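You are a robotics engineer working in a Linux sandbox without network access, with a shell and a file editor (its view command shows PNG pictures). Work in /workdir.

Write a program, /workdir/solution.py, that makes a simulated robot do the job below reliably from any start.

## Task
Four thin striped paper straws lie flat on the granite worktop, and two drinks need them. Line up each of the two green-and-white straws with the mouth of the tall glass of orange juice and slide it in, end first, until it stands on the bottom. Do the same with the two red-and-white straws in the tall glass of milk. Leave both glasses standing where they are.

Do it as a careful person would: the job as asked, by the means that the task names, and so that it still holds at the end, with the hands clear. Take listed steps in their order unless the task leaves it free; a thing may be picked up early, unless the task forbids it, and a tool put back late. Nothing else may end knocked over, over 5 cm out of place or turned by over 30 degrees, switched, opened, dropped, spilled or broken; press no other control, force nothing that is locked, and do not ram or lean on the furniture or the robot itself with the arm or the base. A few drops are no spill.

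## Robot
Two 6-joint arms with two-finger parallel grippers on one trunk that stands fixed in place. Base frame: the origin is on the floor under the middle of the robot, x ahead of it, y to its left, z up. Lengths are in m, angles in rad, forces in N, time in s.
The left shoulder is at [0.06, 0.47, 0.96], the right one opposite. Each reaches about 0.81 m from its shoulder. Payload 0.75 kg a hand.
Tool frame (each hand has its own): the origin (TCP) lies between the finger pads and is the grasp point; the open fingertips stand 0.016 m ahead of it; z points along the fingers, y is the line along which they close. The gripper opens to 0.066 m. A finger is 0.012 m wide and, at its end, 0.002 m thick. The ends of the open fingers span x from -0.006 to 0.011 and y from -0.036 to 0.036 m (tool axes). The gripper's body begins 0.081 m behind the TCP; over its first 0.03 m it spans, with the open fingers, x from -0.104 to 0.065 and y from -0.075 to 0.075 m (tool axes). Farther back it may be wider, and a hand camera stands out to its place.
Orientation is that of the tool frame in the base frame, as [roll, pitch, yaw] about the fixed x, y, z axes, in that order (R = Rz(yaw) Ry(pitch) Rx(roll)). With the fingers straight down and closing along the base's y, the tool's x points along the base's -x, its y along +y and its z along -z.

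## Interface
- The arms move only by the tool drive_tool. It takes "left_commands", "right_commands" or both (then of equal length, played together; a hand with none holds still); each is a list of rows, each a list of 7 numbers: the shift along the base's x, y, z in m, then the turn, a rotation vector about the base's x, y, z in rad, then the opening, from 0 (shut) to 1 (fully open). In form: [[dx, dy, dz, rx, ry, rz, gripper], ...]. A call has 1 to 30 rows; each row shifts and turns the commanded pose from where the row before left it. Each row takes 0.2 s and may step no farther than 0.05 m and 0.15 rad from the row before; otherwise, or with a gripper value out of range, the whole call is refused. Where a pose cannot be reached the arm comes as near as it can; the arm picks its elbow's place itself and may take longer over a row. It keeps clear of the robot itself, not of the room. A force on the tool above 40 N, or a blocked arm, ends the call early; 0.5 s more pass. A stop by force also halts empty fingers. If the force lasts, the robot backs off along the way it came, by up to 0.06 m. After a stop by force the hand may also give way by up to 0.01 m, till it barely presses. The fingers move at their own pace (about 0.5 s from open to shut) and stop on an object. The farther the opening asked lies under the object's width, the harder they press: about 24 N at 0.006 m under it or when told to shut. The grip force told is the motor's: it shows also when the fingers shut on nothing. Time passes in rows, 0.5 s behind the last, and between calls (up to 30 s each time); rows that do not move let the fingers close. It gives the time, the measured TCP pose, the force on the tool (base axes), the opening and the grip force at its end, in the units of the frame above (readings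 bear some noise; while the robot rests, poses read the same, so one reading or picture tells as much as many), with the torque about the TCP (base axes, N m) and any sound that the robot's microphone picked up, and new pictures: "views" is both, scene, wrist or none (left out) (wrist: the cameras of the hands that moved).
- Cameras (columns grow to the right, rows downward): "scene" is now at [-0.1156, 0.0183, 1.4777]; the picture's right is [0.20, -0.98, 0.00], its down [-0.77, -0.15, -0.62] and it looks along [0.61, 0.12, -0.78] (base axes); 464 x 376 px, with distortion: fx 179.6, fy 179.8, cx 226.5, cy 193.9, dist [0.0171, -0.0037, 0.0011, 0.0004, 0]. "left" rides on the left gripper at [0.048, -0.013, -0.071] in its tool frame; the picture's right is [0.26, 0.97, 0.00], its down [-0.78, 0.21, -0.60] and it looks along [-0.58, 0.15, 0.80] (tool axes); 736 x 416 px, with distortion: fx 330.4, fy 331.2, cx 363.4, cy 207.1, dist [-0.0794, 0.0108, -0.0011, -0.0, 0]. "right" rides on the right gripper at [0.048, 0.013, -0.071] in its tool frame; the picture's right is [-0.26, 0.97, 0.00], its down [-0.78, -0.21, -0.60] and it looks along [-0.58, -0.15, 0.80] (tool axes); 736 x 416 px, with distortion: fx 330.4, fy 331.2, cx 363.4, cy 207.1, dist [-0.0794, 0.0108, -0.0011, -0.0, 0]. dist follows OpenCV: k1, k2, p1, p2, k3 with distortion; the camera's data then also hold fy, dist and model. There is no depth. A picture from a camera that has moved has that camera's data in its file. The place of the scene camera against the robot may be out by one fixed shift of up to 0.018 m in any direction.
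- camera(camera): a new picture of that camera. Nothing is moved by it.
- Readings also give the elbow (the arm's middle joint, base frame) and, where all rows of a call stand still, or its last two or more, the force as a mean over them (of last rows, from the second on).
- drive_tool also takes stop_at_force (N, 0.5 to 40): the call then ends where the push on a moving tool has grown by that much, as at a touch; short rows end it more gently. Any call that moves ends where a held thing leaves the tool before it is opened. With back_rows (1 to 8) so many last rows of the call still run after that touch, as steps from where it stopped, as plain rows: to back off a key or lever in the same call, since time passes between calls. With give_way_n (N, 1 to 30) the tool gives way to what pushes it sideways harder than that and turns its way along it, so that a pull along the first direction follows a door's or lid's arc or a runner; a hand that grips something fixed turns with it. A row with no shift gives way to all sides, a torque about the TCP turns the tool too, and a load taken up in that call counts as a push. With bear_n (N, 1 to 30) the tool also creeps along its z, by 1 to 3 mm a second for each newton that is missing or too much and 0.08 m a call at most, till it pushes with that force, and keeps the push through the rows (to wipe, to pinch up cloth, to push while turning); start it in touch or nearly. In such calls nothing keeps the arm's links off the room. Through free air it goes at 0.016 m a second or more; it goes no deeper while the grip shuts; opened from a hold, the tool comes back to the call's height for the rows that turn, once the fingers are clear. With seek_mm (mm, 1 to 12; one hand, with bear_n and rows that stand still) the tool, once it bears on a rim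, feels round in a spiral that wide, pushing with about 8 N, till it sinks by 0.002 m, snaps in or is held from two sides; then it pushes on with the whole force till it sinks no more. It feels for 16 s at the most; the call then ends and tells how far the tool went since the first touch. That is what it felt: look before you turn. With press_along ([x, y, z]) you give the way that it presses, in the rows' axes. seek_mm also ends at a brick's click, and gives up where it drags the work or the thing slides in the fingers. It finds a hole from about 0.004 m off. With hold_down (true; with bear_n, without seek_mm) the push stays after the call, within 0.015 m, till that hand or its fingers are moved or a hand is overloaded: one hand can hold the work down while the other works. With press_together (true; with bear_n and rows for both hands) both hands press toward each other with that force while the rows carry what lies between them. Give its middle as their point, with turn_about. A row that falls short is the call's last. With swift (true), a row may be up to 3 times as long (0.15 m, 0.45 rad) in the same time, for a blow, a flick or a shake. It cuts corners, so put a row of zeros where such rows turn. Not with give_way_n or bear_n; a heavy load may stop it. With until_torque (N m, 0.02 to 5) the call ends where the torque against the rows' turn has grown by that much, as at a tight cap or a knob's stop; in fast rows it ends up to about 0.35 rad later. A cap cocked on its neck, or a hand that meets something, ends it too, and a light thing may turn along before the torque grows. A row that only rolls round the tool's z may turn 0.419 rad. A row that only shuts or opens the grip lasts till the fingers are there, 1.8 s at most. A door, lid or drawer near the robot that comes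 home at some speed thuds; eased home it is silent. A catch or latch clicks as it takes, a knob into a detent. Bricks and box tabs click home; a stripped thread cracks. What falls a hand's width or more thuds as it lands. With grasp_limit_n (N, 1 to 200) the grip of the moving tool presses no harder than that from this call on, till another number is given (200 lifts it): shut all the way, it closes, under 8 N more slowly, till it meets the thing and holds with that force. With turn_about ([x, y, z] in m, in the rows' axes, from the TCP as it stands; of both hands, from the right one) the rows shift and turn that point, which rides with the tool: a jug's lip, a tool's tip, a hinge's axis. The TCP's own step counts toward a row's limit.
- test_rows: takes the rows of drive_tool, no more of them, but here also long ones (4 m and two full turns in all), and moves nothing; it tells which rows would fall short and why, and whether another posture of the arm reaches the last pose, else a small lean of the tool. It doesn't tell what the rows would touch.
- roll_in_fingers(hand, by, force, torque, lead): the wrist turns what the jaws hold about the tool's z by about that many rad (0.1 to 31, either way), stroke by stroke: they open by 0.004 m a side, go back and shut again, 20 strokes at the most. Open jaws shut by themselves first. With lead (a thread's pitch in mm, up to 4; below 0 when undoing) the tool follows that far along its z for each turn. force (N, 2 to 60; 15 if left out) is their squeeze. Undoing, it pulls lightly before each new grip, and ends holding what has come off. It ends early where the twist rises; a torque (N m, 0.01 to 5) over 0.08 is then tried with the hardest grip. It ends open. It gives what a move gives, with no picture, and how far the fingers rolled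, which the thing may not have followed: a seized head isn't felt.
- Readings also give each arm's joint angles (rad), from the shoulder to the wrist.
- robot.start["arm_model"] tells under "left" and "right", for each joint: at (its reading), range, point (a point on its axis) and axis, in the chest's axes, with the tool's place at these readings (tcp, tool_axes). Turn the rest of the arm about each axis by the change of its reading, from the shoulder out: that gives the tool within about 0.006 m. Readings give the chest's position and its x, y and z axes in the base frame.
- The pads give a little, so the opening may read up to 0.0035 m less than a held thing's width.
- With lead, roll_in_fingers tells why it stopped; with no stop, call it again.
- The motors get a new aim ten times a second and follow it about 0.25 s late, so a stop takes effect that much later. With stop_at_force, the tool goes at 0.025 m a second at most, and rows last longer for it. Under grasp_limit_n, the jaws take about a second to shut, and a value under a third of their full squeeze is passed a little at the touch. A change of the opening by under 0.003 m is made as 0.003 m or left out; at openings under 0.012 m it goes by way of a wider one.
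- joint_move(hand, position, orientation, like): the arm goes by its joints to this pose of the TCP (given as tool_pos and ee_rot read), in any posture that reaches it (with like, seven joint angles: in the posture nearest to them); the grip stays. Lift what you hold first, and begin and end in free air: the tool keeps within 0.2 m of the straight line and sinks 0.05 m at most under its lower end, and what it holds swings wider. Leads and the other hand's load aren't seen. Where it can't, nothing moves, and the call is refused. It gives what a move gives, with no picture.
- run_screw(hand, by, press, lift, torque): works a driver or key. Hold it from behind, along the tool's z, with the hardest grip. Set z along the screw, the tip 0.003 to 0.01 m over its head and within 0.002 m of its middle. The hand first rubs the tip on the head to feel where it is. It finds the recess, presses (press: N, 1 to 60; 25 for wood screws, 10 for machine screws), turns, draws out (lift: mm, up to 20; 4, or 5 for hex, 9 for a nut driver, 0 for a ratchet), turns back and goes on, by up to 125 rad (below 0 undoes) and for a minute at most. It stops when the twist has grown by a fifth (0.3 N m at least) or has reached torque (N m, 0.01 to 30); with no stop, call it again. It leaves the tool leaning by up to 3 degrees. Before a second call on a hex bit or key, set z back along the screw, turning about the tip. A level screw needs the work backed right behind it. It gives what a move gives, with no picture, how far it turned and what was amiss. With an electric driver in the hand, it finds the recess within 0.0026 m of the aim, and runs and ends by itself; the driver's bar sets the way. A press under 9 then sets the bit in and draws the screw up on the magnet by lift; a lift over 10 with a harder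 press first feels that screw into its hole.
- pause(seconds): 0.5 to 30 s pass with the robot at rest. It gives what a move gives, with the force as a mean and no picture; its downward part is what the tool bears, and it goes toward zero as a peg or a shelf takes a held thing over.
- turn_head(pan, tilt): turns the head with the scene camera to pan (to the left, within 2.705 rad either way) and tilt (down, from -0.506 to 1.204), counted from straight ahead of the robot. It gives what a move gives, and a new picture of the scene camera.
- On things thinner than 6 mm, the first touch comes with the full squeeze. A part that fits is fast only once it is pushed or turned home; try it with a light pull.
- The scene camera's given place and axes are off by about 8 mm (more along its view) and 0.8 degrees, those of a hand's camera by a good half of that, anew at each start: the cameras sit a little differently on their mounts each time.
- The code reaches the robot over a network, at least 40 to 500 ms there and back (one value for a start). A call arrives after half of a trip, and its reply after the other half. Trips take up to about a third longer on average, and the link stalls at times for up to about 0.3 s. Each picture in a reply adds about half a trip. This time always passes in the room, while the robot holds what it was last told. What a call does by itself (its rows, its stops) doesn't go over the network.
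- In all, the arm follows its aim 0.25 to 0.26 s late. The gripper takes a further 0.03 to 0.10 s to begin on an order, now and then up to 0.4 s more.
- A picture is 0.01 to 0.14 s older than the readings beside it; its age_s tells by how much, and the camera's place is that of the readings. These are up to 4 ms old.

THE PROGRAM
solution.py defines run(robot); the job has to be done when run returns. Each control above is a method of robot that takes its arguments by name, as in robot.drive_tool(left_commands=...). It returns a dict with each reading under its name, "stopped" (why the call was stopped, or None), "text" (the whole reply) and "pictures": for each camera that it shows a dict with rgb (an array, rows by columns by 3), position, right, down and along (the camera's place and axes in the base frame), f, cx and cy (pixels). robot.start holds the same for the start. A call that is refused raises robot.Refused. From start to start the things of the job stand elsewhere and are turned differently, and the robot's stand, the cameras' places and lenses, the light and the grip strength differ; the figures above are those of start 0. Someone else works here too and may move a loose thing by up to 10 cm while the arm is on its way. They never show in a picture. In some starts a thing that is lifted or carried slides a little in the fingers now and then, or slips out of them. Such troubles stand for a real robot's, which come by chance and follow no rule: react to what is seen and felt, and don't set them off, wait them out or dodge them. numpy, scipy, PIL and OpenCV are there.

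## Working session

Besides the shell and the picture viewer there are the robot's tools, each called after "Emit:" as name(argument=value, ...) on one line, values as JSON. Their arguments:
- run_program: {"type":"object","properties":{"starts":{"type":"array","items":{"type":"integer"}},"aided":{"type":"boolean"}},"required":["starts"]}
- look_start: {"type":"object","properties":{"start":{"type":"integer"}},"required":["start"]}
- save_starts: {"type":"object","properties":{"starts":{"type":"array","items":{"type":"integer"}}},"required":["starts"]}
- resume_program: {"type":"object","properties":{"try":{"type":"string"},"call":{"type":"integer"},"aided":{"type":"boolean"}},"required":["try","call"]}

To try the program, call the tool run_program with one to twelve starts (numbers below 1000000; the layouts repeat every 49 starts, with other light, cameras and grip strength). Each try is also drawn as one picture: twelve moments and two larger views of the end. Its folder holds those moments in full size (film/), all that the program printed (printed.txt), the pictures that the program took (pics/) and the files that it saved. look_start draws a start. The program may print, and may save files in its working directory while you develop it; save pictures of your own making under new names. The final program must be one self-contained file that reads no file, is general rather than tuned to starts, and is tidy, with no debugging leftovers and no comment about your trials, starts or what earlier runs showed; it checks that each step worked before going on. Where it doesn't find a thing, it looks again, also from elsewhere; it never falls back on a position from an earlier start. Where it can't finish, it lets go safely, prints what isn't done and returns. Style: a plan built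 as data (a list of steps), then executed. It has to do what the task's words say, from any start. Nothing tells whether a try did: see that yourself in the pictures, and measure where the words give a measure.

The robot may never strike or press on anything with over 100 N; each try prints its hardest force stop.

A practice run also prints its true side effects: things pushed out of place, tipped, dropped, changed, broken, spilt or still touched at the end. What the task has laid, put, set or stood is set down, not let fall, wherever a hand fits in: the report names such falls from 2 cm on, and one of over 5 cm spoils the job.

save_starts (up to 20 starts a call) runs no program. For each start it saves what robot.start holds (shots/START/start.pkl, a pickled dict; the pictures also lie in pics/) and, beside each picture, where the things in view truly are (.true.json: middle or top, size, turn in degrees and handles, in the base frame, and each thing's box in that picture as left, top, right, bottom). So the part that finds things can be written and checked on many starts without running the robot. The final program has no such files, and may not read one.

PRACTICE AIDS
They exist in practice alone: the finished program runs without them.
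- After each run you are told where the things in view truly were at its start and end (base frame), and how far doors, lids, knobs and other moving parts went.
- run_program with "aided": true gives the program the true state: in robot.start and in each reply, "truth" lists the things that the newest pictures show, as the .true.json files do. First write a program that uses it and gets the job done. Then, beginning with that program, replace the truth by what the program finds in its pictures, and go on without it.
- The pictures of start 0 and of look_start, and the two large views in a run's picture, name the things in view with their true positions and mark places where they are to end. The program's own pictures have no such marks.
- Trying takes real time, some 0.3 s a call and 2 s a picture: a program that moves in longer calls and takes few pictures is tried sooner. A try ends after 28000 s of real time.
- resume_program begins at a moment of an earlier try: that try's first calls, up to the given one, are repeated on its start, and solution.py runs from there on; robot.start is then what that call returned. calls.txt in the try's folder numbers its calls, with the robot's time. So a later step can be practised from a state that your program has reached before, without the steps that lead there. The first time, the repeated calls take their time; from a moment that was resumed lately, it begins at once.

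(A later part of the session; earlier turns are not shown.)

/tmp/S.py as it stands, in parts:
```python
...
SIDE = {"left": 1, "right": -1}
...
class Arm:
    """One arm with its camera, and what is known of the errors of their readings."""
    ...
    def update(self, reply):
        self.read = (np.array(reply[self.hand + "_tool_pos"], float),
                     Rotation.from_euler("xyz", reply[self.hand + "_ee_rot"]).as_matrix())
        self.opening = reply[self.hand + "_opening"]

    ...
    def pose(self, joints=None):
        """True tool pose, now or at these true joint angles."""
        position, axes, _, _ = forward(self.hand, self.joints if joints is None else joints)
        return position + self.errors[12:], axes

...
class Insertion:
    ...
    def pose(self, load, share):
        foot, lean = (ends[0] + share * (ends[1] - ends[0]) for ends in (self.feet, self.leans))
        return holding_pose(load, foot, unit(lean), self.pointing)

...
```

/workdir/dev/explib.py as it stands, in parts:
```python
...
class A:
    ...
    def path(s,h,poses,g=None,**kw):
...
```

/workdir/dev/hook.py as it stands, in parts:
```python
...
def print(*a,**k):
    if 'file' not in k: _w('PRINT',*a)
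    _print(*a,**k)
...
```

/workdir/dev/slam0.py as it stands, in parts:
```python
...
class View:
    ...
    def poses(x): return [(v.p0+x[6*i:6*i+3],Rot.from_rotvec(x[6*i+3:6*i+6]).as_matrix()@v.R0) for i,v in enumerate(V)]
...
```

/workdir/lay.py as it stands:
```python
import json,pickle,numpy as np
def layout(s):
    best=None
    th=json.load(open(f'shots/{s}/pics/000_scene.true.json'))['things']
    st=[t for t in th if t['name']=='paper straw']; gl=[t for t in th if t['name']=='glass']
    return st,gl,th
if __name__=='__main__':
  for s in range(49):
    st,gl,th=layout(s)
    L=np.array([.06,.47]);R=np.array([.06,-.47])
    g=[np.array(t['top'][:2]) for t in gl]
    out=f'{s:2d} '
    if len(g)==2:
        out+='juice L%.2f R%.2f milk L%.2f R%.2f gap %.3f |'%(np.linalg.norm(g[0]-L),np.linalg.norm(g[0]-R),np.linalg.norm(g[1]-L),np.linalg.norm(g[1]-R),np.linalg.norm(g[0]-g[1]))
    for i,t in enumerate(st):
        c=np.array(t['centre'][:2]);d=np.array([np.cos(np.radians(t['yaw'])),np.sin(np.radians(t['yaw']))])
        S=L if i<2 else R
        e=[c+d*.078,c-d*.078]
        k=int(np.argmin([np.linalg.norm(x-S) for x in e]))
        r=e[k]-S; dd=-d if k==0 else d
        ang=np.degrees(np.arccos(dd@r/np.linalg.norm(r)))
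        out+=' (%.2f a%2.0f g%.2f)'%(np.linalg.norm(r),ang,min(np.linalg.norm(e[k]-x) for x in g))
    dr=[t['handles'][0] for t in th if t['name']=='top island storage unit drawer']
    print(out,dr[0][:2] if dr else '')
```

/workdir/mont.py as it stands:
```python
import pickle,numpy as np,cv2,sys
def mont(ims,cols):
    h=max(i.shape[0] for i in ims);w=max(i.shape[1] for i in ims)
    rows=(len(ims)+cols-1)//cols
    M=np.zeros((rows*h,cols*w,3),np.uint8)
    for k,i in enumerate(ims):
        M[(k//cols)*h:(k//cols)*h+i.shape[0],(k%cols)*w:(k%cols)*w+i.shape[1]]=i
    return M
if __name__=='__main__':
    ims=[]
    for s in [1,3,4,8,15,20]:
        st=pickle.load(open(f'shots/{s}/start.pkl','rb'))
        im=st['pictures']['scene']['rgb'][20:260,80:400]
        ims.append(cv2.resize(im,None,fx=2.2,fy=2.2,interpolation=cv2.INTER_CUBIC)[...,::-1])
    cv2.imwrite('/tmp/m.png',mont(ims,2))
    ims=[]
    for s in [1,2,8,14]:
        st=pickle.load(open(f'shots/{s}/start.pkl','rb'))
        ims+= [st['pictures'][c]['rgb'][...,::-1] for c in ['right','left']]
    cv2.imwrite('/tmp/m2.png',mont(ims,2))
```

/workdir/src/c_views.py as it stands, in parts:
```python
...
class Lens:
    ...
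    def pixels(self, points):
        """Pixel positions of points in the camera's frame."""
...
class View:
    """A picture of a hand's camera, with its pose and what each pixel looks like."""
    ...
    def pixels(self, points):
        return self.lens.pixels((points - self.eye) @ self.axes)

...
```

```bash
cd /workdir; ls runs; ls runs/011_start5; cat runs/011_start5/printed.txt; cat dev/grip.py; cat runs/011_start5/dev.txt | cut -c1-260 | sed -n 1,200p | tail -75
```

```text
004_start0
005_start0
006_start0
007_start0
008_start0
009_start0
010_start1
010_start15
010_start21
010_start27
010_start42
010_start8
011_start0
011_start18
011_start5
calls.txt
dev.txt
film
film.png
log.pkl
pics
printed.txt
solution.py
stand green straw 1 in the juice: the straw is not in the fingers
stand green straw 2 in the juice: the straw is not in the fingers
stand red straw 1 in the milk: the straw is not in the fingers
stand red straw 2 in the milk: the straw is not in the fingers
import pickle,sys,numpy as np
for d in sys.argv[1:]:
    EV,_=pickle.load(open(d+'/log.pkl','rb'));print(d);last={}
    for i,(n,kw,r) in enumerate(EV):
        if n!='drive_tool': continue
        h=[k for k in kw if k.endswith('commands')][0].split('_')[0];g=kw[h+'_commands'][-1][-1]
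        if g==0 and last.get(h)!=0: print('\n ',i,h,np.round(r[h+'_tool_pos'][:2],2),end=': ')
        if g==0: print('%.1f/%.0f'%(r[h+'_opening']*1e3,r[h+'_grasp_force']),end=' ')
        last[h]=g
    print()
 107.8    #64 l p [0.6229 0.1467 1.0823] lag [-1.5  0.9  0.3] [0.9 0.7 0.8] op 0.0051 foot [0.6241 0.1448 0.91  ] q [-0.38  0.45  1.46 -1.97  0.53 -1.09]
 107.8   touch at -0.002660233042028448
 107.8 LET_GO ['green']
 109.3    #65 l p [0.6228 0.1466 1.0821] lag [-1.5  0.9  0.1] [1.  0.8 0.8] op 0.018 foot [0.624  0.1451 0.9098] q [-0.38  0.45  1.46 -1.97  0.53 -1.09]
 110.3    #66 l p [0.6085 0.1724 1.1252] lag [  8.3  -4.3 -21.2] [1.4 2.5 0.6] op 0.018  q [-0.34  0.33  1.49 -1.74  0.53 -1.35]
 110.3         miss [ 10.1  -5.  -21.4] [ 0.3  1.7 -0.2]
 111.5    #67 l p [0.6082 0.1729 1.1241] lag [  8.   -3.8 -22.2] [1.9 2.5 0.5] op 0.066  q [-0.34  0.33  1.49 -1.72  0.53 -1.35]
 111.5 CHECK_STANDING ['green', 1]
 111.5    #68 PIC left ties 8 off [ 0.5 -0.9 -0.1] [ 0.11  0.05 -0.06]
 111.5         TRUE {'name': 'paper straw', 'centre': [0.643, 0.122, 1.011], 'size': [0.197, 0.006, 0.006], 'yaw': 138.0, 'tilt': 79, 'foot_top_z': [0.914, 1.108]}
 111.5    #69 PIC right ties 9 off [ 0.7 -0.7  0.5] [0.01 0.02 0.02]
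 111.5         TRUE {'name': 'paper straw', 'centre': [0.643, 0.122, 1.011], 'size': [0.197, 0.006, 0.006], 'yaw': 138.0, 'tilt': 79, 'foot_top_z': [0.914, 1.108]}
 111.5    find_standing [68, 69] green -> [[[0.6244, 0.1399, 0.9164], [0.6555, 0.1132, 1.1091]], [[0.6254, 0.1388, 0.9216], [0.6588, 0.1111, 1.1137]]]
 111.5 PICK_UP ['green']
 111.5 PARK []
 118.7    #70 l p [0.2274 0.4979 1.1991] lag [7.4 0.9 1.6] [-1.1  0.1 -0.2] op 0.066  q [ 0.24 -0.5   1.55 -0.07  2.09  0.19]
 118.7 PARK []
 123.0    #71 r p [ 0.2354 -0.5037  1.2051] lag [ 3.2 -2.8  6.8] [ 1.6 -0.1  0.1] op 0.066  q [-0.22 -0.49  1.53  0.04  2.05 -0.16]
 123.0    grasp ('left', np.float64(0.0), array([0.3077, 0.2497, 0.916 ]), array([ 0., -0., -1.]), [[0.022, 0.0, 0.013], [-0.175, 0.0, 0.013]])
 123.0 PINCH ['green']
 126.6    #72 l p [0.3094 0.2522 0.9824] lag [1.7 2.5 6.6] [-0.3 -0.7 -0. ] op 0.0269  q [-0.72 -0.07  1.91  0.    1.29 -1.22]
 127.4    #73 l p [0.3066 0.2488 0.9753] lag [0.5 1.6 6. ] [-0.5 -1.  -0. ] op 0.0269  q [-0.73 -0.06  1.92  0.    1.27 -1.23]
 127.4         miss [-1.1 -1.  -0.7] [-0.2 -0.3  0. ]
 127.4    #74 PIC left ties 4 off [ 0.9 -0.9  1.2] [-0.14  0.02 -0.1 ]
 127.4         TRUE {'name': 'paper straw', 'centre': [0.643, 0.122, 1.011], 'size': [0.197, 0.006, 0.006], 'yaw': 138.0, 'tilt': 79, 'foot_top_z': [0.914, 1.108]}
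 128.7    #75 l p [0.3078 0.2478 0.9474] lag [0.2 0.7 7.3] [-0.1 -0.7 -0.3] op 0.0269  q [-0.73 -0.01  1.96  0.    1.2  -1.23]
 128.7         miss [-0.4 -0.8  1.4] [ 0.4  0.3 -0.3]
 129.5    #76 l p [0.3079 0.2481 0.9264] lag [0.1 0.1 6.7] [-0.  -0.7 -0.3] op 0.0269  q [-0.73  0.01  2.01  0.    1.12 -1.24]
 129.5         miss [-0.2 -0.5 -0.6] [0.1 0.  0.1]
 129.5 FEEL_DOWN []
 130.4    #77 l p [0.3081 0.2483 0.9215] lag [ 0.  -0.2  5.8] [-0.3 -0.7 -0.2] op 0.0269  q [-0.73  0.02  2.02 -0.    1.1  -1.23]
 130.4         miss [ 0.  -0.4 -0.9] [-0.2 -0.   0.1]
 131.2    #78 l p [0.3072 0.2492 0.9185] lag [-0.8  0.4  6.8] [-0.6 -0.8 -0. ] op 0.0269  q [-0.73  0.02  2.04 -0.    1.08 -1.23]
 131.2         miss [-0.9  0.5  1. ] [-0.3 -0.1  0.1]
 132.0    #79 l p [0.3077 0.2499 0.9146] lag [-1.2  1.7  6.9] [-0.4 -0.6  0. ] op 0.0265  q [-0.73  0.03  2.03  0.    1.08 -1.23]
 132.0         miss [-0.4  1.3  0.2] [0.2 0.2 0.1]
 132.9    #80 l p [0.3084 0.2494 0.9144] lag [-0.9  2.5 10.7] [-0.3 -0.7  0.1] op 0.0255  q [-0.73  0.03  2.04  0.    1.08 -1.23]
 132.9         miss [0.3 0.8 3.8] [ 0.1 -0.   0.1]
 134.2    #81 l p [0.3082 0.2491 0.9146] lag [-1.1  2.2  5. ] [-0.3 -0.7  0.1] op 0.0255  q [-0.73  0.03  2.04  0.    1.08 -1.24]
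 134.2   touch at -0.0016079385008832547
 137.2    #82 l p [0.308  0.2487 0.9144] lag [-1.3  1.8  4.8] [-0.3 -0.7  0.1] op 0.0041  q [-0.73  0.03  2.04  0.    1.08 -1.24]
 138.3    #83 l p [0.3068 0.2496 0.9676] lag [ -2.5   2.7 -12.4] [ 1.5  1.1 -0. ] op 0.0041 foot [0.4596 0.3344 0.9526] q [-0.73 -0.02  1.9   0.    1.3  -1.24]
 138.3         miss [ -1.5   1.1 -19. ] [ 1.7  1.8 -0.1]
 138.3    #84 PIC left ties 0 off [ 0. -0. -0.] [ 0.  0. -0.]
 138.3         TRUE {'name': 'paper straw', 'centre': [0.643, 0.122, 1.011], 'size': [0.197, 0.006, 0.006], 'yaw': 138.0, 'tilt': 79, 'foot_top_z': [0.914, 1.108]}
 138.3         TRUE {'name': 'paper straw', 'centre': [0.38, 0.284, 0.956], 'size': [0.197, 0.006, 0.006], 'yaw': -152.0, 'tilt': 18, 'foot_top_z': [0.95, 0.961]}
 138.3    find_held [84] green -> None
 138.3 PRINT stand green straw 2 in the juice: the straw is not in the fingers
 138.3 RECOVER []
 138.3 PICK_UP ['green']
 138.3 LINE_UP ['green']
 146.1    #85 l p [0.6242 0.1429 1.2507] lag [-2.8 -1.1 -4.4] [1.3 1.7 0.4] op 0.0041 foot [0.6186 0.1475 1.0754] q [-0.32  0.54  0.72 -1.13  0.85 -2.1 ]
 146.9    #86 l p [0.6287 0.1448 1.2544] lag [-1.1 -0.6 -5.4] [1.6 1.8 0.5] op 0.0041 foot [0.6282 0.146  1.0789] q [-0.31  0.56  0.7  -1.17  0.85 -2.06]
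 146.9         miss [ 1.3  1.4 -1.1] [0.3 0.1 0.1]
 146.9 LOOK_AT []
 151.4    #87 r p [ 0.5165 -0.0065  1.2086] lag [-0.2 -3.6 -1.1] [-0.9  0.4 -1.1] op 0.066  q [0.61 0.46 0.99 1.17 0.71 1.21]
 151.4    #88 PIC right ties 9 off [ 0.4 -0.5  0.3] [0.03 0.01 0.04]
 151.4         TRUE {'name': 'paper straw', 'centre': [0.643, 0.122, 1.011], 'size': [0.197, 0.006, 0.006], 'yaw': 138.0, 'tilt': 79, 'foot_top_z': [0.914, 1.108]}
 151.4         TRUE {'name': 'paper straw', 'centre': [0.638, 0.135, 1.178], 'size': [0.197, 0.006, 0.006], 'yaw': -71.0, 'tilt': 85, 'foot_top_z': [1.08, 1.277]}
 151.4    find_glass [88] juice -> [0.6304, 0.1413, 1.05]
 151.4    find_glass [88] juice -> [0.6304, 0.1413, 1.05]
 151.4    find_glass [88] milk -> None
 151.4    #89 PIC left ties 0 off [ 0. -0.  0.] [ 0. -0.  0.]
 151.4         TRUE {'name': 'paper straw', 'centre': [0.643, 0.122, 1.011], 'size': [0.197, 0.006, 0.006], 'yaw': 138.0, 'tilt': 79, 'foot_top_z': [0.914, 1.108]}
 151.4         TRUE {'name': 'paper straw', 'centre': [0.638, 0.135, 1.178], 'size': [0.197, 0.006, 0.006], 'yaw': -71.0, 'tilt': 85, 'foot_top_z': [1.08, 1.277]}
 151.4    find_held [88, 89] green -> [[0.0235, -0.0001, 0.0147], [-0.1735, -0.004, 0.0118]]
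 153.7    #90 l p [0.6336 0.1429 1.2405] lag [  6.8  -3.  -17.7] [1.9 2.1 0.7] op 0.0044 foot [0.6332 0.1432 1.0666] q [-0.31  0.57  0.75 -1.23  0.83 -2.02]
 153.7         miss [  6.   -1.3 -13.4] [0.4 0.5 0. ]
 154.5    #91 l p [0.6309 0.1438 1.2434] lag [ 11.4  -4.7 -28.3] [2.  2.8 0.8] op 0.0044 foot [0.6298 0.1432 1.0695] q [-0.31  0.55  0.76 -1.23  0.82 -2.02]
 154.5         miss [  2.7  -1.3 -10.5] [0.1 0.7 0.1]
 155.3    #92 l p [0.6264 0.1453 1.2532] lag [ 11.7  -4.7 -29.1] [1.8 3.  0.8] op 0.0044 foot [0.6268 0.1437 1.0793] q [-0.31  0.54  0.76 -1.23  0.83 -2.02]
 155.3         miss [-0.4 -0.8 -0.7] [-0.3  0.2  0. ]
 155.3    way cost 1.3779706548050643 feet [[-0.0032, 0.0033, 0.03], [0.004, 0.015, -0.136]] leans [[0.04, -0.07, 1.0], [-0.0, -0.08, 1.0]] pointing [ 0.4756 -0.8797  0.    ]
 155.3 SLIDE_IN ['green']
 156.2    #93 l p [0.626  0.1465 1.2398] lag [ 11.6  -4.6 -26.5] [1.9 3.  0.6] op 0.0044 foot [0.6279 0.1465 1.0659] q [-0.3   0.52  0.84 -1.28  0.82 -1.94]
```

```bash
cd /workdir; grep -n -B3 -A25 "not where" runs/011_start0/dev.txt | cut -c1-300; head -30 runs/011_start0/calls.txt
```

```text
145- 135.1    #72 PIC left ties 0 off [ 0.  0. -0.] [-0. -0. -0.]
146- 135.1         TRUE {'name': 'paper straw', 'centre': [0.627, 0.194, 1.01], 'size': [0.197, 0.006, 0.006], 'yaw': -4.0, 'tilt': 76, 'foot_top_z': [0.914, 1.107]}
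147- 135.1    find_lying [72] green -> []
148: 135.1 PRINT stand green straw 2 in the juice: the straw is not where it was
149- 135.1 RECOVER []
150- 136.7    #73 l p [0.5532 0.3214 0.9762] lag [-1.1  1.3  2.3] [-0.8  1.5 -0.2] op 0.025  q [-0.32  0.38  1.35  0.09  1.15  1.24]
151- 136.7 PICK_UP ['green']
152- 136.7 PARK []
153- 140.0    #74 l p [0.2347 0.506  1.2032] lag [4.7 0.3 4.5] [-0.9 -0.6 -0.6] op 0.066  q [ 0.2  -0.5   1.54  0.02  2.04  0.28]
154- 140.0 PARK []
155- 140.0    grasp ('left', np.float64(2.56), array([0.5496, 0.323 , 0.9156]), array([ 0.2588, -0.0005, -0.9659]), [[0.022, 0.0, 0.013], [-0.175, 0.0, 0.013]])
156- 140.0 PINCH ['green']
157- 144.1    #75 l p [0.5454 0.3263 0.9759] lag [-4.2  3.1  0.6] [-0.6  2.4  0.2] op 0.0274  q [-0.31  0.38  1.34  0.06  1.21  1.24]
158- 145.0    #76 l p [0.5531 0.321  0.9751] lag [-0.6  1.1  0.1] [-0.6  2.  -0.3] op 0.0274  q [-0.32  0.38  1.35  0.09  1.16  1.23]
159- 145.0         miss [ 3.6 -2.  -0.5] [-0.  -0.4 -0.5]
160- 145.0    #77 PIC left ties 6 off [ 0.4 -0.3  0.1] [-0.05 -0.03  0.09]
161- 145.0         TRUE {'name': 'paper straw', 'centre': [0.627, 0.194, 1.01], 'size': [0.197, 0.006, 0.006], 'yaw': -4.0, 'tilt': 76, 'foot_top_z': [0.914, 1.107]}
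162- 146.4    #78 l p [0.5509 0.3247 0.9517] lag [-1.4 -0.7  6.2] [-0.7  1.4 -0.6] op 0.0274  q [-0.31  0.39  1.42  0.09  1.07  1.24]
163- 146.4         miss [-0.6 -1.8  6.2] [-0.2 -0.6 -0.3]
164- 147.3    #79 l p [0.5512 0.3256 0.9261] lag [-1.8 -1.5  5.8] [-0.8  1.4 -0.8] op 0.0274  q [-0.31  0.42  1.46  0.09  1.02  1.23]
165- 147.3         miss [-0.4 -0.9 -0.4] [-0.1  0.  -0.2]
166- 147.3 FEEL_DOWN []
167- 148.2    #80 l p [0.552  0.3264 0.9213] lag [-1.5 -1.6  5. ] [-0.6  1.4 -0.9] op 0.0274  q [-0.31  0.42  1.47  0.09  1.    1.23]
168- 148.2         miss [ 0.4 -0.  -0.9] [ 0.2  0.  -0.1]
169- 149.2    #81 l p [0.5518 0.3269 0.9183] lag [-1.3 -1.1  5.9] [-0.6  1.3 -0.9] op 0.0275  q [-0.31  0.42  1.48  0.09  0.99  1.23]
170- 149.2         miss [0.2 0.5 1. ] [ 0.  -0.2 -0.1]
171- 150.6    #82 l p [0.5518 0.3271 0.9179] lag [-1.1 -0.4  9.5] [-0.7  0.9 -0.7] op 0.0254  q [-0.31  0.42  1.48  0.09  0.98  1.22]
172- 150.6         miss [0.3 0.7 3.6] [-0.1 -0.4  0.2]
173- 151.5    #83 l p [0.551  0.3271 0.9179] lag [-1.9 -0.5  4. ] [-0.7  1.2 -0.7] op 0.0244  q [-0.31  0.42  1.48  0.09  0.99  1.22]
1 3.2 s drive_tool
2 7.2 s drive_tool
3 9.2 s drive_tool
4 9.3 s camera
5 12.0 s drive_tool
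6 12.2 s camera
7 16.1 s drive_tool
8 16.3 s camera
9 23.2 s drive_tool
10 24.5 s drive_tool
11 24.7 s camera
12 27.4 s drive_tool
13 27.6 s camera
14 33.9 s drive_tool
15 35.8 s drive_tool
16 36.0 s camera
17 38.6 s drive_tool
18 38.8 s camera
19 42.8 s drive_tool
20 43.0 s camera
21 49.9 s drive_tool
22 51.2 s drive_tool
23 51.4 s camera
24 54.1 s drive_tool
25 54.3 s camera
26 66.3 s drive_tool
27 70.0 s drive_tool
28 70.9 s drive_tool
29 71.1 s camera
30 72.3 s drive_tool
```

View /workdir/runs/011_start0/pics/073_left.png

```text
The path /workdir/runs/011_start0/pics/073_left.png does not exist. Please provide a valid path.
```

```bash
cd /workdir; sed -n 135,148p runs/011_start0/dev.txt | cut -c1-300; cat dev/load.py; cat dev/t8.py | head -60; ls runs/011_start0/pics
```

```text
 117.1 PICK_UP ['green']
 117.1 PARK []
 125.5    #68 l p [0.2332 0.5079 1.1996] lag [3.3 2.2 1. ] [-0.9  0.6 -0.2] op 0.066  q [ 0.2  -0.5   1.55  0.02  2.05  0.28]
 125.5 PARK []
 130.1    #69 r p [ 0.235  -0.5045  1.2056] lag [ 5.8 -1.4  6.1] [1.5 0.  0.1] op 0.066  q [-0.22 -0.49  1.52  0.01  2.07 -0.24]
 130.1    grasp ('left', np.float64(2.56), array([0.5496, 0.323 , 0.9156]), array([ 0.2588, -0.0005, -0.9659]), [[0.022, 0.0, 0.013], [-0.175, 0.0, 0.013]])
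 130.1 PINCH ['green']
 134.2    #70 l p [0.5448 0.3261 0.977 ] lag [-4.8  2.9  1.7] [-0.7  2.2  0.4] op 0.028  q [-0.31  0.38  1.34  0.06  1.21  1.24]
 135.1    #71 l p [0.5532 0.3215 0.9766] lag [-1.1  1.4  2.7] [-0.8  1.6 -0.2] op 0.025  q [-0.32  0.38  1.35  0.09  1.15  1.24]
 135.1         miss [ 3.8 -1.6  1.1] [-0.1 -0.6 -0.6]
 135.1    #72 PIC left ties 0 off [ 0.  0. -0.] [-0. -0. -0.]
 135.1         TRUE {'name': 'paper straw', 'centre': [0.627, 0.194, 1.01], 'size': [0.197, 0.006, 0.006], 'yaw': -4.0, 'tilt': 76, 'foot_top_z': [0.914, 1.107]}
 135.1    find_lying [72] green -> []
 135.1 PRINT stand green straw 2 in the juice: the straw is not where it was
import glob,sys,types,pickle,time,os
sys.path.insert(0,'/workdir')
import numpy as np,cv2
np.set_printoptions(precision=4,suppress=True,linewidth=170)
def source(): return ''.join(open(f).read() for f in sorted(glob.glob('/workdir/src/*.py')))
open('/tmp/S.py','w').write(source());sys.path.insert(0,'/tmp')
import S
from S import *
from mont import mont
from lay import layout
def old(run,s):
    L=pickle.load(open(f'/workdir/runs/{run}_start{s}/log.pkl','rb'));st=pickle.load(open(f'/workdir/shots/{s}/start.pkl','rb'))
    arms={h:Arm(h,st) for h in SIDE}
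    def view(d):
        for a in arms.values(): a.update(d['read'])
        h=d['cam'];v=View(arms[h],d,arms['left' if h=='right' else 'right']);v.rgb=d['rgb'];v.tag=d['tag'];v.truth=d['truth'];return v
    return L,arms,view
from t6 import *
def err(e,T):
    d=[(np.abs(x-t).max(),x-t) for t in T for x in(e,e[::-1])];return min(d,key=lambda a:a[0])[1][:,:2].ravel()*1e3
for s in (1,8,15,21,27,42):
    A,arms=posed(s);V=A[:10];ST,GL=truth(s);t=time.time();G=[]
    for k,dr in enumerate(('juice','milk')):
        g=find_glass(V,dr);G.append(g);print(s,dr,None if g is None else ((g[:2]-GL[k])*1e3).round(1))
    print(' t',time.time()-t);t=time.time();F={}
    for c in('green','red'):
        F[c]=find_lying(V,c)
        for e in F[c]: print('  ',c,err(e,ST).round(1),straw_shown(V,c,e),max(straw_evidence(v,c,e)[2] for v in V).round(2))
    print(' t',time.time()-t)
    for k,dr in enumerate(('juice','milk')):
        out=[]
        for v in A:
            vis=v.sees(G[k]+.031*heading(np.arange(12)*.52)).mean();g=find_glass([v],dr)
            if g is not None: out.append('%.0f'%(np.linalg.norm(g-G[k])*1e3))
            elif vis>.9 and v.sees(G[k][None]-[0,0,.11])[0]>.5: out.append('miss(d%.2f,h%.2f)'%(np.linalg.norm(v.eye-G[k]),v.eye[2]-RIM))
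        print('  single',dr,' '.join(out))
000_left.json
000_left.png
000_right.json
000_right.png
000_scene.json
000_scene.png
005_left.json
005_left.png
007_left.json
007_left.png
010_left.json
010_left.png
014_left.json
014_left.png
016_left.json
016_left.png
020_right.json
020_right.png
022_right.json
022_right.png
025_right.json
025_right.png
029_right.json
029_right.png
031_right.json
031_right.png
036_left.json
036_left.png
050_left.json
050_left.png
057_right.json
057_right.png
058_left.json
058_left.png
081_left.json
081_left.png
082_right.json
082_right.png
089_left.json
089_left.png
095_left.json
095_left.png
105_left.json
105_left.png
111_right.json
111_right.png
112_left.json
112_left.png
136_left.json
136_left.png
137_right.json
137_right.png
143_right.json
143_right.png
154_right.json
154_right.png
160_left.json
160_left.png
161_right.json
161_right.png
181_left.json
181_left.png
182_right.json
182_right.png
189_right.json
189_right.png
198_right.json
198_right.png
204_left.json
204_left.png
205_right.json
205_right.png
225_left.json
225_left.png
226_right.json
226_right.png
```

```bash
cd /workdir; grep -n camera runs/011_start0/calls.txt | head -20; grep PIC runs/011_start0/dev.txt | cut -c1-30| head -20; ls runs/011_start5/pics | grep png | tr '\n' ' '; grep camera runs/011_start5/calls.txt | awk '{print $1}' | tr '\n' ' '
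```

```text
4:4 9.3 s camera
6:6 12.2 s camera
8:8 16.3 s camera
11:11 24.7 s camera
13:13 27.6 s camera
16:16 36.0 s camera
18:18 38.8 s camera
20:20 43.0 s camera
23:23 51.4 s camera
25:25 54.3 s camera
29:29 71.1 s camera
40:40 83.1 s camera
45:45 96.9 s camera
46:46 97.8 s camera
66:66 117.3 s camera
67:67 117.9 s camera
72:72 135.3 s camera
77:77 145.2 s camera
86:86 155.8 s camera
91:91 172.4 s camera
   9.2    #4 PIC left ties Non
  12.0    #6 PIC left ties Non
  16.1    #8 PIC left ties Non
  24.5    #11 PIC left ties No
  27.4    #13 PIC left ties No
  35.8    #16 PIC right ties N
  38.6    #18 PIC right ties N
  42.8    #20 PIC right ties N
  51.2    #23 PIC right ties N
  54.1    #25 PIC right ties N
  54.1 PICK_UP ['green']
  70.9    #29 PIC left ties 6 
  82.9    #40 PIC left ties 1 
  82.9 PICK_UP ['green']
  96.7    #45 PIC right ties 9
  96.7    #46 PIC left ties 0 
 117.1    #66 PIC left ties 9 
 117.1    #67 PIC right ties 9
 117.1 PICK_UP ['green']
 135.1    #72 PIC left ties 0 
000_left.png 000_right.png 000_scene.png 005_left.png 007_left.png 010_left.png 014_left.png 016_left.png 020_right.png 022_right.png 025_right.png 029_right.png 031_right.png 036_left.png 052_left.png 058_right.png 059_left.png 083_left.png 084_right.png 091_left.png 102_left.png 107_right.png 108_left.png 131_left.png 132_right.png 138_right.png 149_right.png 154_left.png 155_right.png 178_left.png 179_right.png 185_right.png 197_right.png 204_left.png 205_right.png 227_left.png 228_right.png 4 6 8 11 13 16 18 20 23 25 29 42 46 47 68 69 74 84 88 89 110 111 116 126 130 131 152 153 158 169 175 176 197 198 
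```

```bash
cd /workdir; cat > dev/rp.py <<'EOF'
"""replay helper: views of a run by dev call number"""
from load import *
import json
from PIL import Image
class Run:
    def __init__(s,name):
        s.d='/workdir/runs/'+name;s.EV,s.CALLS=pickle.load(open(s.d+'/log.pkl','rb'))
        files=[f for f in sorted(glob.glob(s.d+'/pics/*.png'),key=lambda f:int(os.path.basename(f).split('_')[0])) if not os.path.basename(f).startswith('000')]
        cams=[i for i,e in enumerate(s.EV) if i and e[2].get('pictures')]
        s.file=dict(zip(cams,files))
        st=dict(s.EV[0][2]);st['pictures']={c:dict(p,rgb=np.array(Image.open(s.d+'/pics/000_%s.png'%c).convert('RGB'))) for c,p in st['pictures'].items()}
        s.start=st;s.arms={h:Arm(h,st) for h in SIDE}
        s.poses={}
        for c in s.CALLS:
            for n,h,e,A,err in c[1]: s.poses.setdefault(n,(h,e,A,err))
    def rgb(s,n): return np.array(Image.open(s.file[n]).convert('RGB'))
    def reading(s,n):
        return next(s.EV[i][2] for i in range(n,-1,-1) if 'left_tool_pos' in s.EV[i][2])
    def view(s,n,pose=None):
        h=list(s.EV[n][2]['pictures'])[0];p=dict(s.EV[n][2]['pictures'][h],rgb=s.rgb(n))
        for a in s.arms.values():
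            a.update(s.reading(n))
            near=[k for k in s.poses if s.poses[k][0]==a.hand]
            if near: a.errors=s.poses[min(near,key=lambda k:abs(k-n))][3]
        v=View(s.arms[h],p,s.arms['left' if h=='right' else 'right']);v.rgb=p['rgb'];v.n=n
        if pose is None and n in s.poses: pose=s.poses[n]
        if pose is not None: v.eye,v.axes=pose[1:3]
        return v
    def call(s,name,n):
        c=next(c for c in s.CALLS if c[0]==name and c[1][-1][0]==n)
        return [s.view(x[0],x[1:]) for x in c[1]],c[2],c[3],c[4]
def draw(v,things,scale=1):
    im=cv2.resize(v.rgb,None,fx=scale,fy=scale,interpolation=cv2.INTER_CUBIC)
    for pts,col in things:
        for p in v.pixels(np.asarray(pts)): cv2.circle(im,tuple(np.int32((p+.5)*scale)),2,col,-1)
    return im
def save(ims,name='/tmp/o.png',cols=2):
    ims=list(ims)
    while len(ims)%cols and len(ims)>1: ims.append(ims[0]*0)
    Image.fromarray(np.vstack([np.hstack(ims[i:i+cols]) for i in range(0,len(ims),cols)])).save(name)
EOF
cat > dev/t12.py <<'EOF'
from rp import *
R=Run('011_start0')
ims=[]
for n in (72,77,40,86):
    v=R.view(n);im=v.rgb.copy();im[v.clear<.5]=im[v.clear<.5]*[1,.7,.7];ims.append(im)
save(ims)
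EOF
cd dev; python t12.py
```

```text
(no output)
```

View /tmp/o.png

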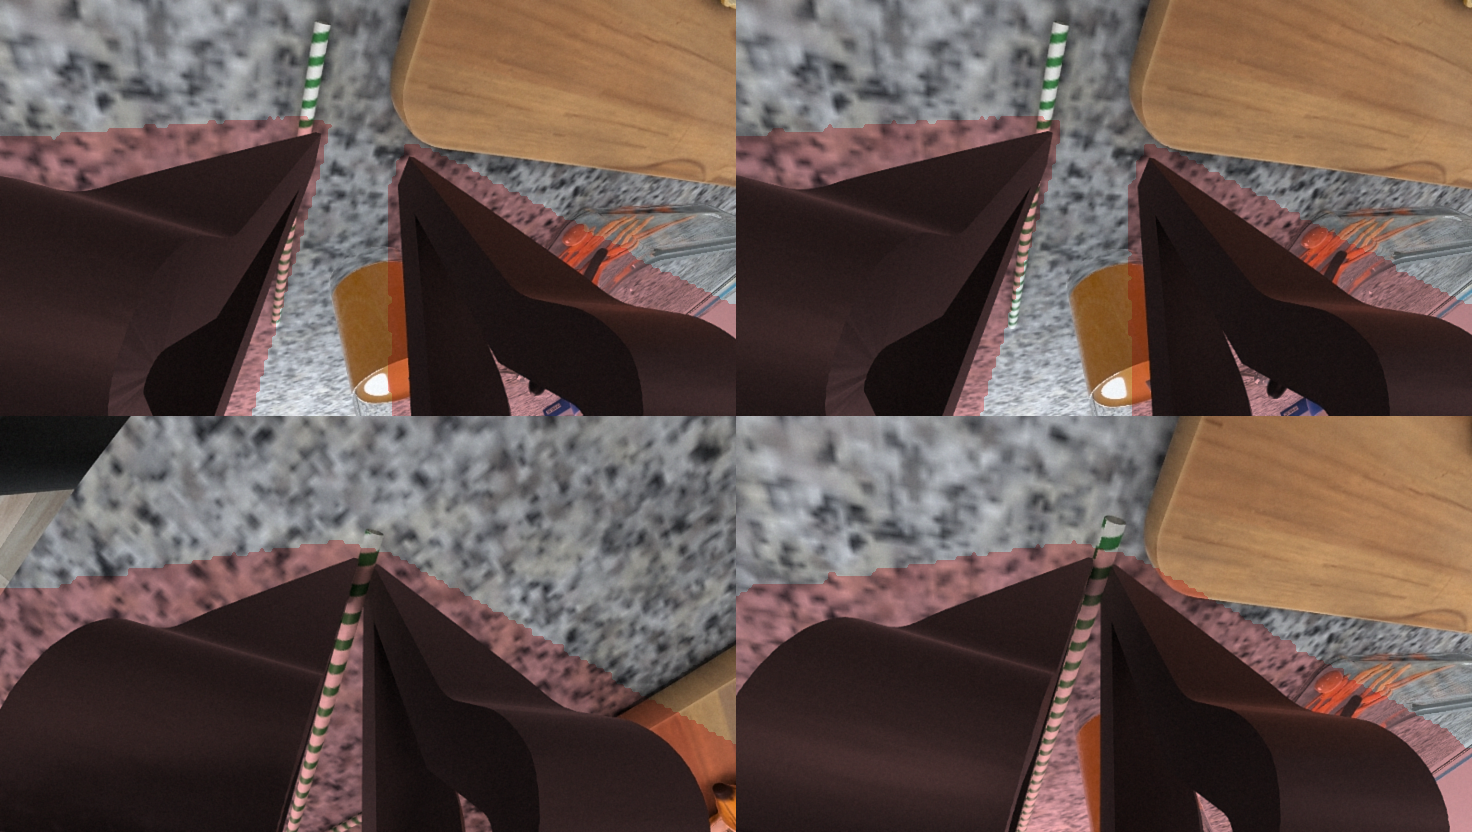

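```bash
cd /workdir; python dev/grip.py runs/011_start18 runs/011_start5 runs/011_start0; cat > solution.py <<'EOF'
def run(robot):
    print(robot.start["text"])
EOF
```

```text
runs/011_start18

  38 left [0.37 0.24]: 3.9/7 3.9/8 4.2/8 4.2/8 4.2/8 4.2/8 4.2/8 4.2/8 4.2/8 4.2/8 4.2/8 4.2/8 4.2/7 4.2/8 4.2/8 4.2/8 4.2/8 
  77 left [0.49 0.27]: 4.2/12 4.2/12 4.2/12 4.2/12 4.2/11 4.2/11 4.2/12 4.2/11 4.2/12 4.2/12 4.2/12 4.2/12 4.2/12 4.2/12 4.2/11 4.2/11 4.2/12 4.2/11 4.2/12 
  117 right [ 0.39 -0.21]: 4.2/8 4.2/8 4.2/8 4.2/8 4.2/8 4.2/8 4.2/7 4.2/8 4.2/8 4.2/8 4.2/7 4.2/8 4.2/8 4.2/8 4.2/8 4.2/8 4.2/8 4.2/8 4.2/8 
  157 right [ 0.33 -0.2 ]: 5.3/5 2.8/8 2.8/8 2.8/8 2.8/8 2.8/8 2.8/8 2.8/8 2.8/8 2.8/8 2.8/8 2.8/8 2.8/8 2.8/9 2.8/8 2.8/8 2.8/9 2.8/8 2.8/9 2.8/8 
runs/011_start5

  40 left [0.51 0.22]: 4.8/6 4.8/7 4.8/6 4.8/7 4.8/7 4.8/6 4.8/7 4.8/6 4.8/7 4.8/7 4.8/6 4.8/6 4.8/7 4.8/7 4.8/7 4.8/6 4.8/6 4.8/7 4.8/7 4.8/6 5.1/7 
  82 left [0.31 0.24]: 4.1/8 4.1/8 4.1/7 4.1/8 4.4/8 4.4/8 4.4/8 4.4/8 4.4/8 4.4/8 4.4/8 4.4/8 4.4/8 4.4/8 4.4/8 4.4/8 4.4/8 4.4/8 4.4/8 4.4/8 4.4/9 
  124 right [ 0.27 -0.15]: 4.8/7 4.8/8 4.8/8 4.8/8 4.8/8 4.8/8 4.8/8 4.8/8 4.8/8 4.8/8 4.8/8 4.8/8 4.8/8 4.8/7 4.8/8 4.8/8 4.8/8 4.8/8 4.8/8 4.8/8 4.8/8 
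  167 right [ 0.32 -0.06]: 3.1/8 3.1/8 3.1/7 3.1/8 3.1/8 3.1/8 3.1/8 3.1/8 3.1/8 3.1/8 3.1/8 3.1/8 3.1/8 3.1/8 3.1/8 3.1/8 3.1/8 3.1/8 3.1/8 3.1/8 3.1/8 3.1/8 3.1/8 
runs/011_start0

  38 left [0.41 0.34]: 4.0/8 4.0/8 4.0/8 4.0/8 4.0/8 4.0/8 4.0/8 4.0/8 4.0/8 4.0/8 4.0/7 4.0/8 4.0/8 4.0/8 4.0/8 4.0/8 4.0/8 4.0/8 4.0/8 4.0/8 4.0/9 
  84 left [0.55 0.33]: 4.9/8 4.9/8 4.9/7 4.9/8 4.9/8 4.9/7 4.9/8 4.9/7 4.9/7 4.9/8 4.9/8 4.9/8 4.9/8 4.9/8 4.9/8 4.9/8 4.9/7 4.9/8 4.9/7 4.9/8 4.7/8 4.9/8 
  127 right [ 0.53 -0.26]: 4.3/8 4.3/8 4.3/8 4.3/8 4.3/8 4.3/8 4.3/8 4.3/8 4.3/8 4.3/8 4.3/8 4.3/8 4.3/8 4.3/8 4.3/8 4.3/8 4.3/8 4.3/8 4.3/9 4.6/8 
  167 right [ 0.33 -0.13]: 4.1/8 4.1/9 4.1/8 4.1/8 4.1/8 4.1/8 4.1/8 4.1/8 4.1/8 4.1/7 4.1/8 4.1/8 4.1/8 4.1/8 4.1/8 4.1/8 4.1/8 4.1/8 4.1/8 4.4/8 
```

Emit:
resume_program(try="011_start18", call=77)

```text
start 18: the program ran to its end; ended at 156 s after 0 calls; force stops 0; side effects: straws straw3 is still touched; picture: runs/012_start18/film.png
truly, at the start (base frame, m): paper straw middle [0.524, 0.205, 0.903], turned -61.0 degrees; glass top [0.421, 0.019, 0.914], turned -91.0 degrees; paper straw middle [0.396, 0.308, 0.903], turned -107.0 degrees; paper straw middle [0.339, -0.129, 0.903], turned -96.0 degrees; glass top [0.524, -0.025, 0.914], turned 115.0 degrees; paper straw middle [0.385, -0.142, 0.903], turned -86.0 degrees; tall glass middle [0.421, 0.019, 0.975], turned -91.0 degrees; tall glass middle [0.524, -0.025, 0.975], turned 115.0 degrees; top island storage unit drawer middle [0.502, -0.12, 0.78], slid to 0.0 (shut 0.0, open 0.475); dial middle [0.61, -0.33, 0.948], turned to 0.0 degrees (shut 0.0, open 355.0); top island utensil unit drawer middle [0.503, 0.98, 0.78], slid to 0.0 (shut 0.0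, open 0.475); kitchen timer middle [0.61, -0.33, 0.917], turned -80.0 degrees
truly, at the end (base frame, m): paper straw middle [0.524, 0.205, 0.903], turned -60.0 degrees; glass top [0.421, 0.019, 0.914], turned -91.0 degrees; paper straw middle [0.429, 0.004, 1.011], turned -62.0 degrees; paper straw middle [0.339, -0.129, 0.903], turned -96.0 degrees; glass top [0.524, -0.025, 0.914], turned 115.0 degrees; paper straw middle [0.385, -0.142, 0.903], turned -86.0 degrees; banana peel middle [0.682, 0.484, 0.936], turned -90.0 degrees; tall glass middle [0.421, 0.019, 0.975], turned -91.0 degrees; vegetable peeler middle [0.757, 0.16, 0.943], turned -150.0 degrees; chopping board middle [0.73, 0.437, 0.911], turned -90.0 degrees; tall glass middle [0.524, -0.025, 0.975], turned 115.0 degrees; glass dish middle [0.806, 0.208, 0.934], turned -85.0 degrees; top island storage unit drawer middle [0.502, -0.12, 0.78], slid to 0.0 (shut 0.0, open 0.475); right island crockery cupboard door middle [0.304, 0.281, 0.511], turned to 0.0 degrees (shut 0.0, open 108.0)
truly, parts that move: top island storage unit drawer slides from 0 (shut) to 475 (open) mm: 0 at the start, 0 to 0 on the way, 0 at the end; dial turns from 0 (shut) to 355 (open) degrees: 0 at the start, 0 to 0 on the way, 0 at the end; top island utensil unit drawer slides from 0 (shut) to 475 (open) mm: 0 at the start, 0 to 0 on the way, 0 at the end; kitchen scale tare button slides from 0 (shut) to 2 (open) mm: -0 at the start, -0 to -0 on the way, -0 at the end; right island crockery cupboard door turns from 0 (shut) to 108 (open) degrees: 0 at the start, 0 to 0 on the way, 0 at the end
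t: 156.3
left_tool_pos: [0.4854, 0.2719, 0.917]
left_ee_rot: [-3.112, 0.023, 2.1]
left_contact_force: [-8.6, 3.9, 1.7]
left_mean force: [-8.37, 3.31, 0.57]
left_wrist_torque: [0.03, -0.25, 0.01]
left_opening: 0.0042
left_grasp_force: 11.7
left_joint angles: [0.421, 0.445, 0.0, 1.428, 0.038, 1.271, -0.634]
left_elbow: [0.227, 0.395, 1.2051]
right_tool_pos: [0.2306, -0.5041, 1.2054]
right_ee_rot: [3.126, 0.038, 3.139]
right_contact_force: [3.1, 0.2, 2.4]
right_mean force: [3.76, -0.19, 2.15]
right_wrist_torque: [-0.07, -0.1, -0.04]
right_opening: 0.0661
right_grasp_force: 0.0
right_joint angles: [-0.225, -0.497, 0.0, 1.532, 0.028, 2.073, -0.211]
right_elbow: [-0.0279, -0.4502, 1.252]
left joints allow a turn about the tool's z of: [2.269, -3.665]
chest position: [-0.0, 0.0001, 0.96]
chest axes: [[1.0, 0.0, 0.0], [0.0, 1.0, 0.0], [0.0, 0.0, 1.0]]
head pan, tilt: [0.096, 0.599]
```

Emit:
resume_program(try="011_start5", call=167)

```text
start 5: the program ran to its end; ended at 260 s after 0 calls; force stops 0; side effects: straws straw4 broken; straws straw4 is still touched; picture: runs/013_start5/film.png
truly, at the start (base frame, m): paper straw middle [0.511, 0.3, 0.903], turned 88.0 degrees; glass top [0.634, 0.137, 0.914], turned -105.0 degrees; paper straw middle [0.38, 0.285, 0.903], turned -152.0 degrees; paper straw middle [0.342, -0.131, 0.903], turned 14.0 degrees; glass top [0.582, -0.053, 0.914], turned -103.0 degrees; paper straw middle [0.387, -0.017, 0.903], turned -149.0 degrees; tall glass middle [0.582, -0.053, 0.975], turned -103.0 degrees; top island storage unit drawer middle [0.502, -0.02, 0.78], slid to 0.0 (shut 0.0, open 0.475); tall glass middle [0.634, 0.137, 0.975], turned -105.0 degrees; dial middle [0.61, -0.23, 0.948], turned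 to 0.0 degrees (shut 0.0, open 355.0); kitchen timer middle [0.61, -0.23, 0.917], turned -80.0 degrees
truly, at the end (base frame, m): paper straw middle [0.643, 0.122, 1.011], turned 138.0 degrees; glass top [0.634, 0.137, 0.914], turned -105.0 degrees; paper straw middle [0.634, 0.123, 1.009], turned -92.0 degrees; paper straw middle [0.591, -0.038, 1.011], turned -127.0 degrees; glass top [0.582, -0.053, 0.914], turned -103.0 degrees; paper straw middle [0.388, -0.019, 0.903], turned -150.0 degrees; top island storage unit drawer middle [0.502, -0.02, 0.78], slid to 0.0 (shut 0.0, open 0.475); tall glass middle [0.582, -0.053, 0.975], turned -103.0 degrees; second island storage unit drawer middle [0.502, -0.02, 0.636], slid to 0.0 (shut 0.0, open 0.475); kitchen timer middle [0.61, -0.23, 0.917], turned -80.0 degrees; dial middle [0.61, -0.23, 0.948], turned to 0.0 degrees (shut 0.0, open 355.0); tall glass middle [0.634, 0.137, 0.975], turned -105.0 degrees
truly, parts that move: top island storage unit drawer slides from 0 (shut) to 475 (open) mm: 0 at the start, 0 to 0 on the way, 0 at the end; dial turns from 0 (shut) to 355 (open) degrees: 0 at the start, 0 to 0 on the way, 0 at the end; kitchen scale tare button slides from 0 (shut) to 2 (open) mm: -0 at the start, -0 to -0 on the way, -0 at the end; second island storage unit drawer slides from 0 (shut) to 475 (open) mm: 0 at the start, 0 to 0 on the way, 0 at the end; right island crockery cupboard door turns from 0 (shut) to 108 (open) degrees: 0 at the start, 0 to 0 on the way, 0 at the end
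t: 259.7
left_tool_pos: [0.2285, 0.5051, 1.2008]
left_ee_rot: [-3.129, 0.036, -3.14]
left_contact_force: [4.5, 0.4, 3.2]
left_mean force: [4.29, 1.26, 3.02]
left_wrist_torque: [-0.01, -0.06, 0.01]
left_opening: 0.066
left_grasp_force: 0.1
left_joint angles: [-0.227, -0.51, 0.0, 1.559, 0.021, 2.059, -0.215]
left_elbow: [-0.032, 0.4489, 1.2509]
right_tool_pos: [0.3211, -0.0623, 0.9167]
right_ee_rot: [-3.135, -0.017, -2.546]
right_contact_force: [-3.8, -4.1, 3.1]
right_mean force: [-3.08, -2.55, 3.68]
right_wrist_torque: [0.36, -0.14, -0.03]
right_opening: 0.0031
right_grasp_force: 8.2
right_joint angles: [1.0, 0.508, 0.0, 1.321, 0.002, 1.332, 0.403]
right_elbow: [0.1669, -0.3032, 1.193]
right joints allow a turn about the tool's z of: [2.618, -3.316]
chest position: [-0.0, 0.0001, 0.96]
chest axes: [[1.0, 0.0, 0.0001], [0.0, 1.0, 0.0], [-0.0001, 0.0, 1.0]]
head pan, tilt: [0.236, 0.768]
```

```bash
cd /workdir; cat > solution.py <<'EOF'
def run(robot):
    h="right"
    def go(op,n=1,**k):
        r=robot.drive_tool(**{h+"_commands":[[0,0,0,0,0,0,op/0.066]]*n},**k)
        return "%.1f/%.1f@%.1f"%(r[h+"_opening"]*1e3,r[h+"_grasp_force"],r["t"])
    print(go(.02,grasp_limit_n=200))
    for op in (.006,.005,.0045,.004,.0035,.003):
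        for k in range(3):
            print(op,go(op),go(op,3),go(.02))
EOF
```

```text
(no output)
```

Emit:
resume_program(try="011_start5", call=166)

```text
start 5: the program ran to its end; ended at 318 s after 55 calls; force stops 0; side effects: straws straw4 broken; picture: runs/014_start5/film.png
truly, at the start (base frame, m): paper straw middle [0.511, 0.3, 0.903], turned 88.0 degrees; glass top [0.634, 0.137, 0.914], turned -105.0 degrees; paper straw middle [0.38, 0.285, 0.903], turned -152.0 degrees; paper straw middle [0.342, -0.131, 0.903], turned 14.0 degrees; glass top [0.582, -0.053, 0.914], turned -103.0 degrees; paper straw middle [0.387, -0.017, 0.903], turned -149.0 degrees; tall glass middle [0.582, -0.053, 0.975], turned -103.0 degrees; top island storage unit drawer middle [0.502, -0.02, 0.78], slid to 0.0 (shut 0.0, open 0.475); tall glass middle [0.634, 0.137, 0.975], turned -105.0 degrees; dial middle [0.61, -0.23, 0.948], turned to 0.0 degrees (shut 0.0, open 355.0); kitchen timer middle [0.61, -0.23, 0.917], turned -80.0 degrees
truly, at the end (base frame, m): paper straw middle [0.643, 0.122, 1.011], turned 138.0 degrees; glass top [0.634, 0.137, 0.914], turned -105.0 degrees; paper straw middle [0.634, 0.123, 1.009], turned -92.0 degrees; paper straw middle [0.591, -0.038, 1.011], turned -127.0 degrees; glass top [0.582, -0.053, 0.914], turned -103.0 degrees; paper straw middle [0.389, -0.023, 0.903], turned -150.0 degrees; top island storage unit drawer middle [0.502, -0.02, 0.78], slid to 0.0 (shut 0.0, open 0.475); tall glass middle [0.582, -0.053, 0.975], turned -103.0 degrees; kitchen timer middle [0.61, -0.23, 0.917], turned -80.0 degrees; dial middle [0.61, -0.23, 0.948], turned to 0.0 degrees (shut 0.0, open 355.0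); second island storage unit drawer middle [0.502, -0.02, 0.636], slid to 0.0 (shut 0.0, open 0.475); tall glass middle [0.634, 0.137, 0.975], turned -105.0 degrees
truly, parts that move: top island storage unit drawer slides from 0 (shut) to 475 (open) mm: 0 at the start, 0 to 0 on the way, 0 at the end; dial turns from 0 (shut) to 355 (open) degrees: 0 at the start, 0 to 0 on the way, 0 at the end; kitchen scale tare button slides from 0 (shut) to 2 (open) mm: -0 at the start, -0 to -0 on the way, -0 at the end; second island storage unit drawer slides from 0 (shut) to 475 (open) mm: 0 at the start, 0 to 0 on the way, 0 at the end; right island crockery cupboard door turns from 0 (shut) to 108 (open) degrees: 0 at the start, 0 to 0 on the way, 0 at the end
20.4/0.3@257.5
0.006 6.8/0.7@258.5 6.8/0.3@259.7 19.4/0.1@260.7
0.006 6.8/0.2@261.8 6.5/0.3@263.0 19.0/0.1@264.1
0.006 6.5/0.1@265.1 6.5/0.2@266.3 19.7/0.1@267.4
0.005 4.1/0.1@269.1 4.1/0.0@270.3 19.4/0.0@271.4
0.005 5.1/0.0@272.2 4.8/0.0@273.4 19.4/0.0@274.5
0.005 4.8/0.0@275.5 4.4/0.0@276.7 18.7/0.0@277.8
0.0045 4.1/1.3@278.8 4.1/0.8@280.0 19.4/0.1@281.1
0.0045 4.4/0.1@282.1 4.4/0.1@283.3 19.0/0.0@284.4
0.0045 4.1/0.1@285.4 4.1/0.1@286.6 19.4/0.1@287.7
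0.004 4.8/0.1@288.7 4.8/0.0@289.9 19.0/0.0@291.0
0.004 4.1/0.1@291.8 4.1/0.0@293.0 19.7/0.1@294.1
0.004 4.1/0.7@295.1 4.1/1.5@296.4 19.4/0.1@297.2
0.0035 3.7/3.6@298.2 3.7/3.7@299.5 19.0/0.0@300.3
0.0035 4.4/0.1@301.3 4.4/0.1@302.6 20.1/0.0@303.6
0.0035 3.7/0.1@305.4 3.7/0.1@306.6 19.0/0.1@307.6
0.003 3.1/4.3@308.7 3.1/3.9@309.9 20.1/0.1@310.9
0.003 3.4/3.7@312.0 3.4/3.7@313.2 20.1/0.1@314.2
0.003 3.7/0.0@315.3 3.7/0.0@316.5 19.0/0.0@317.6
```

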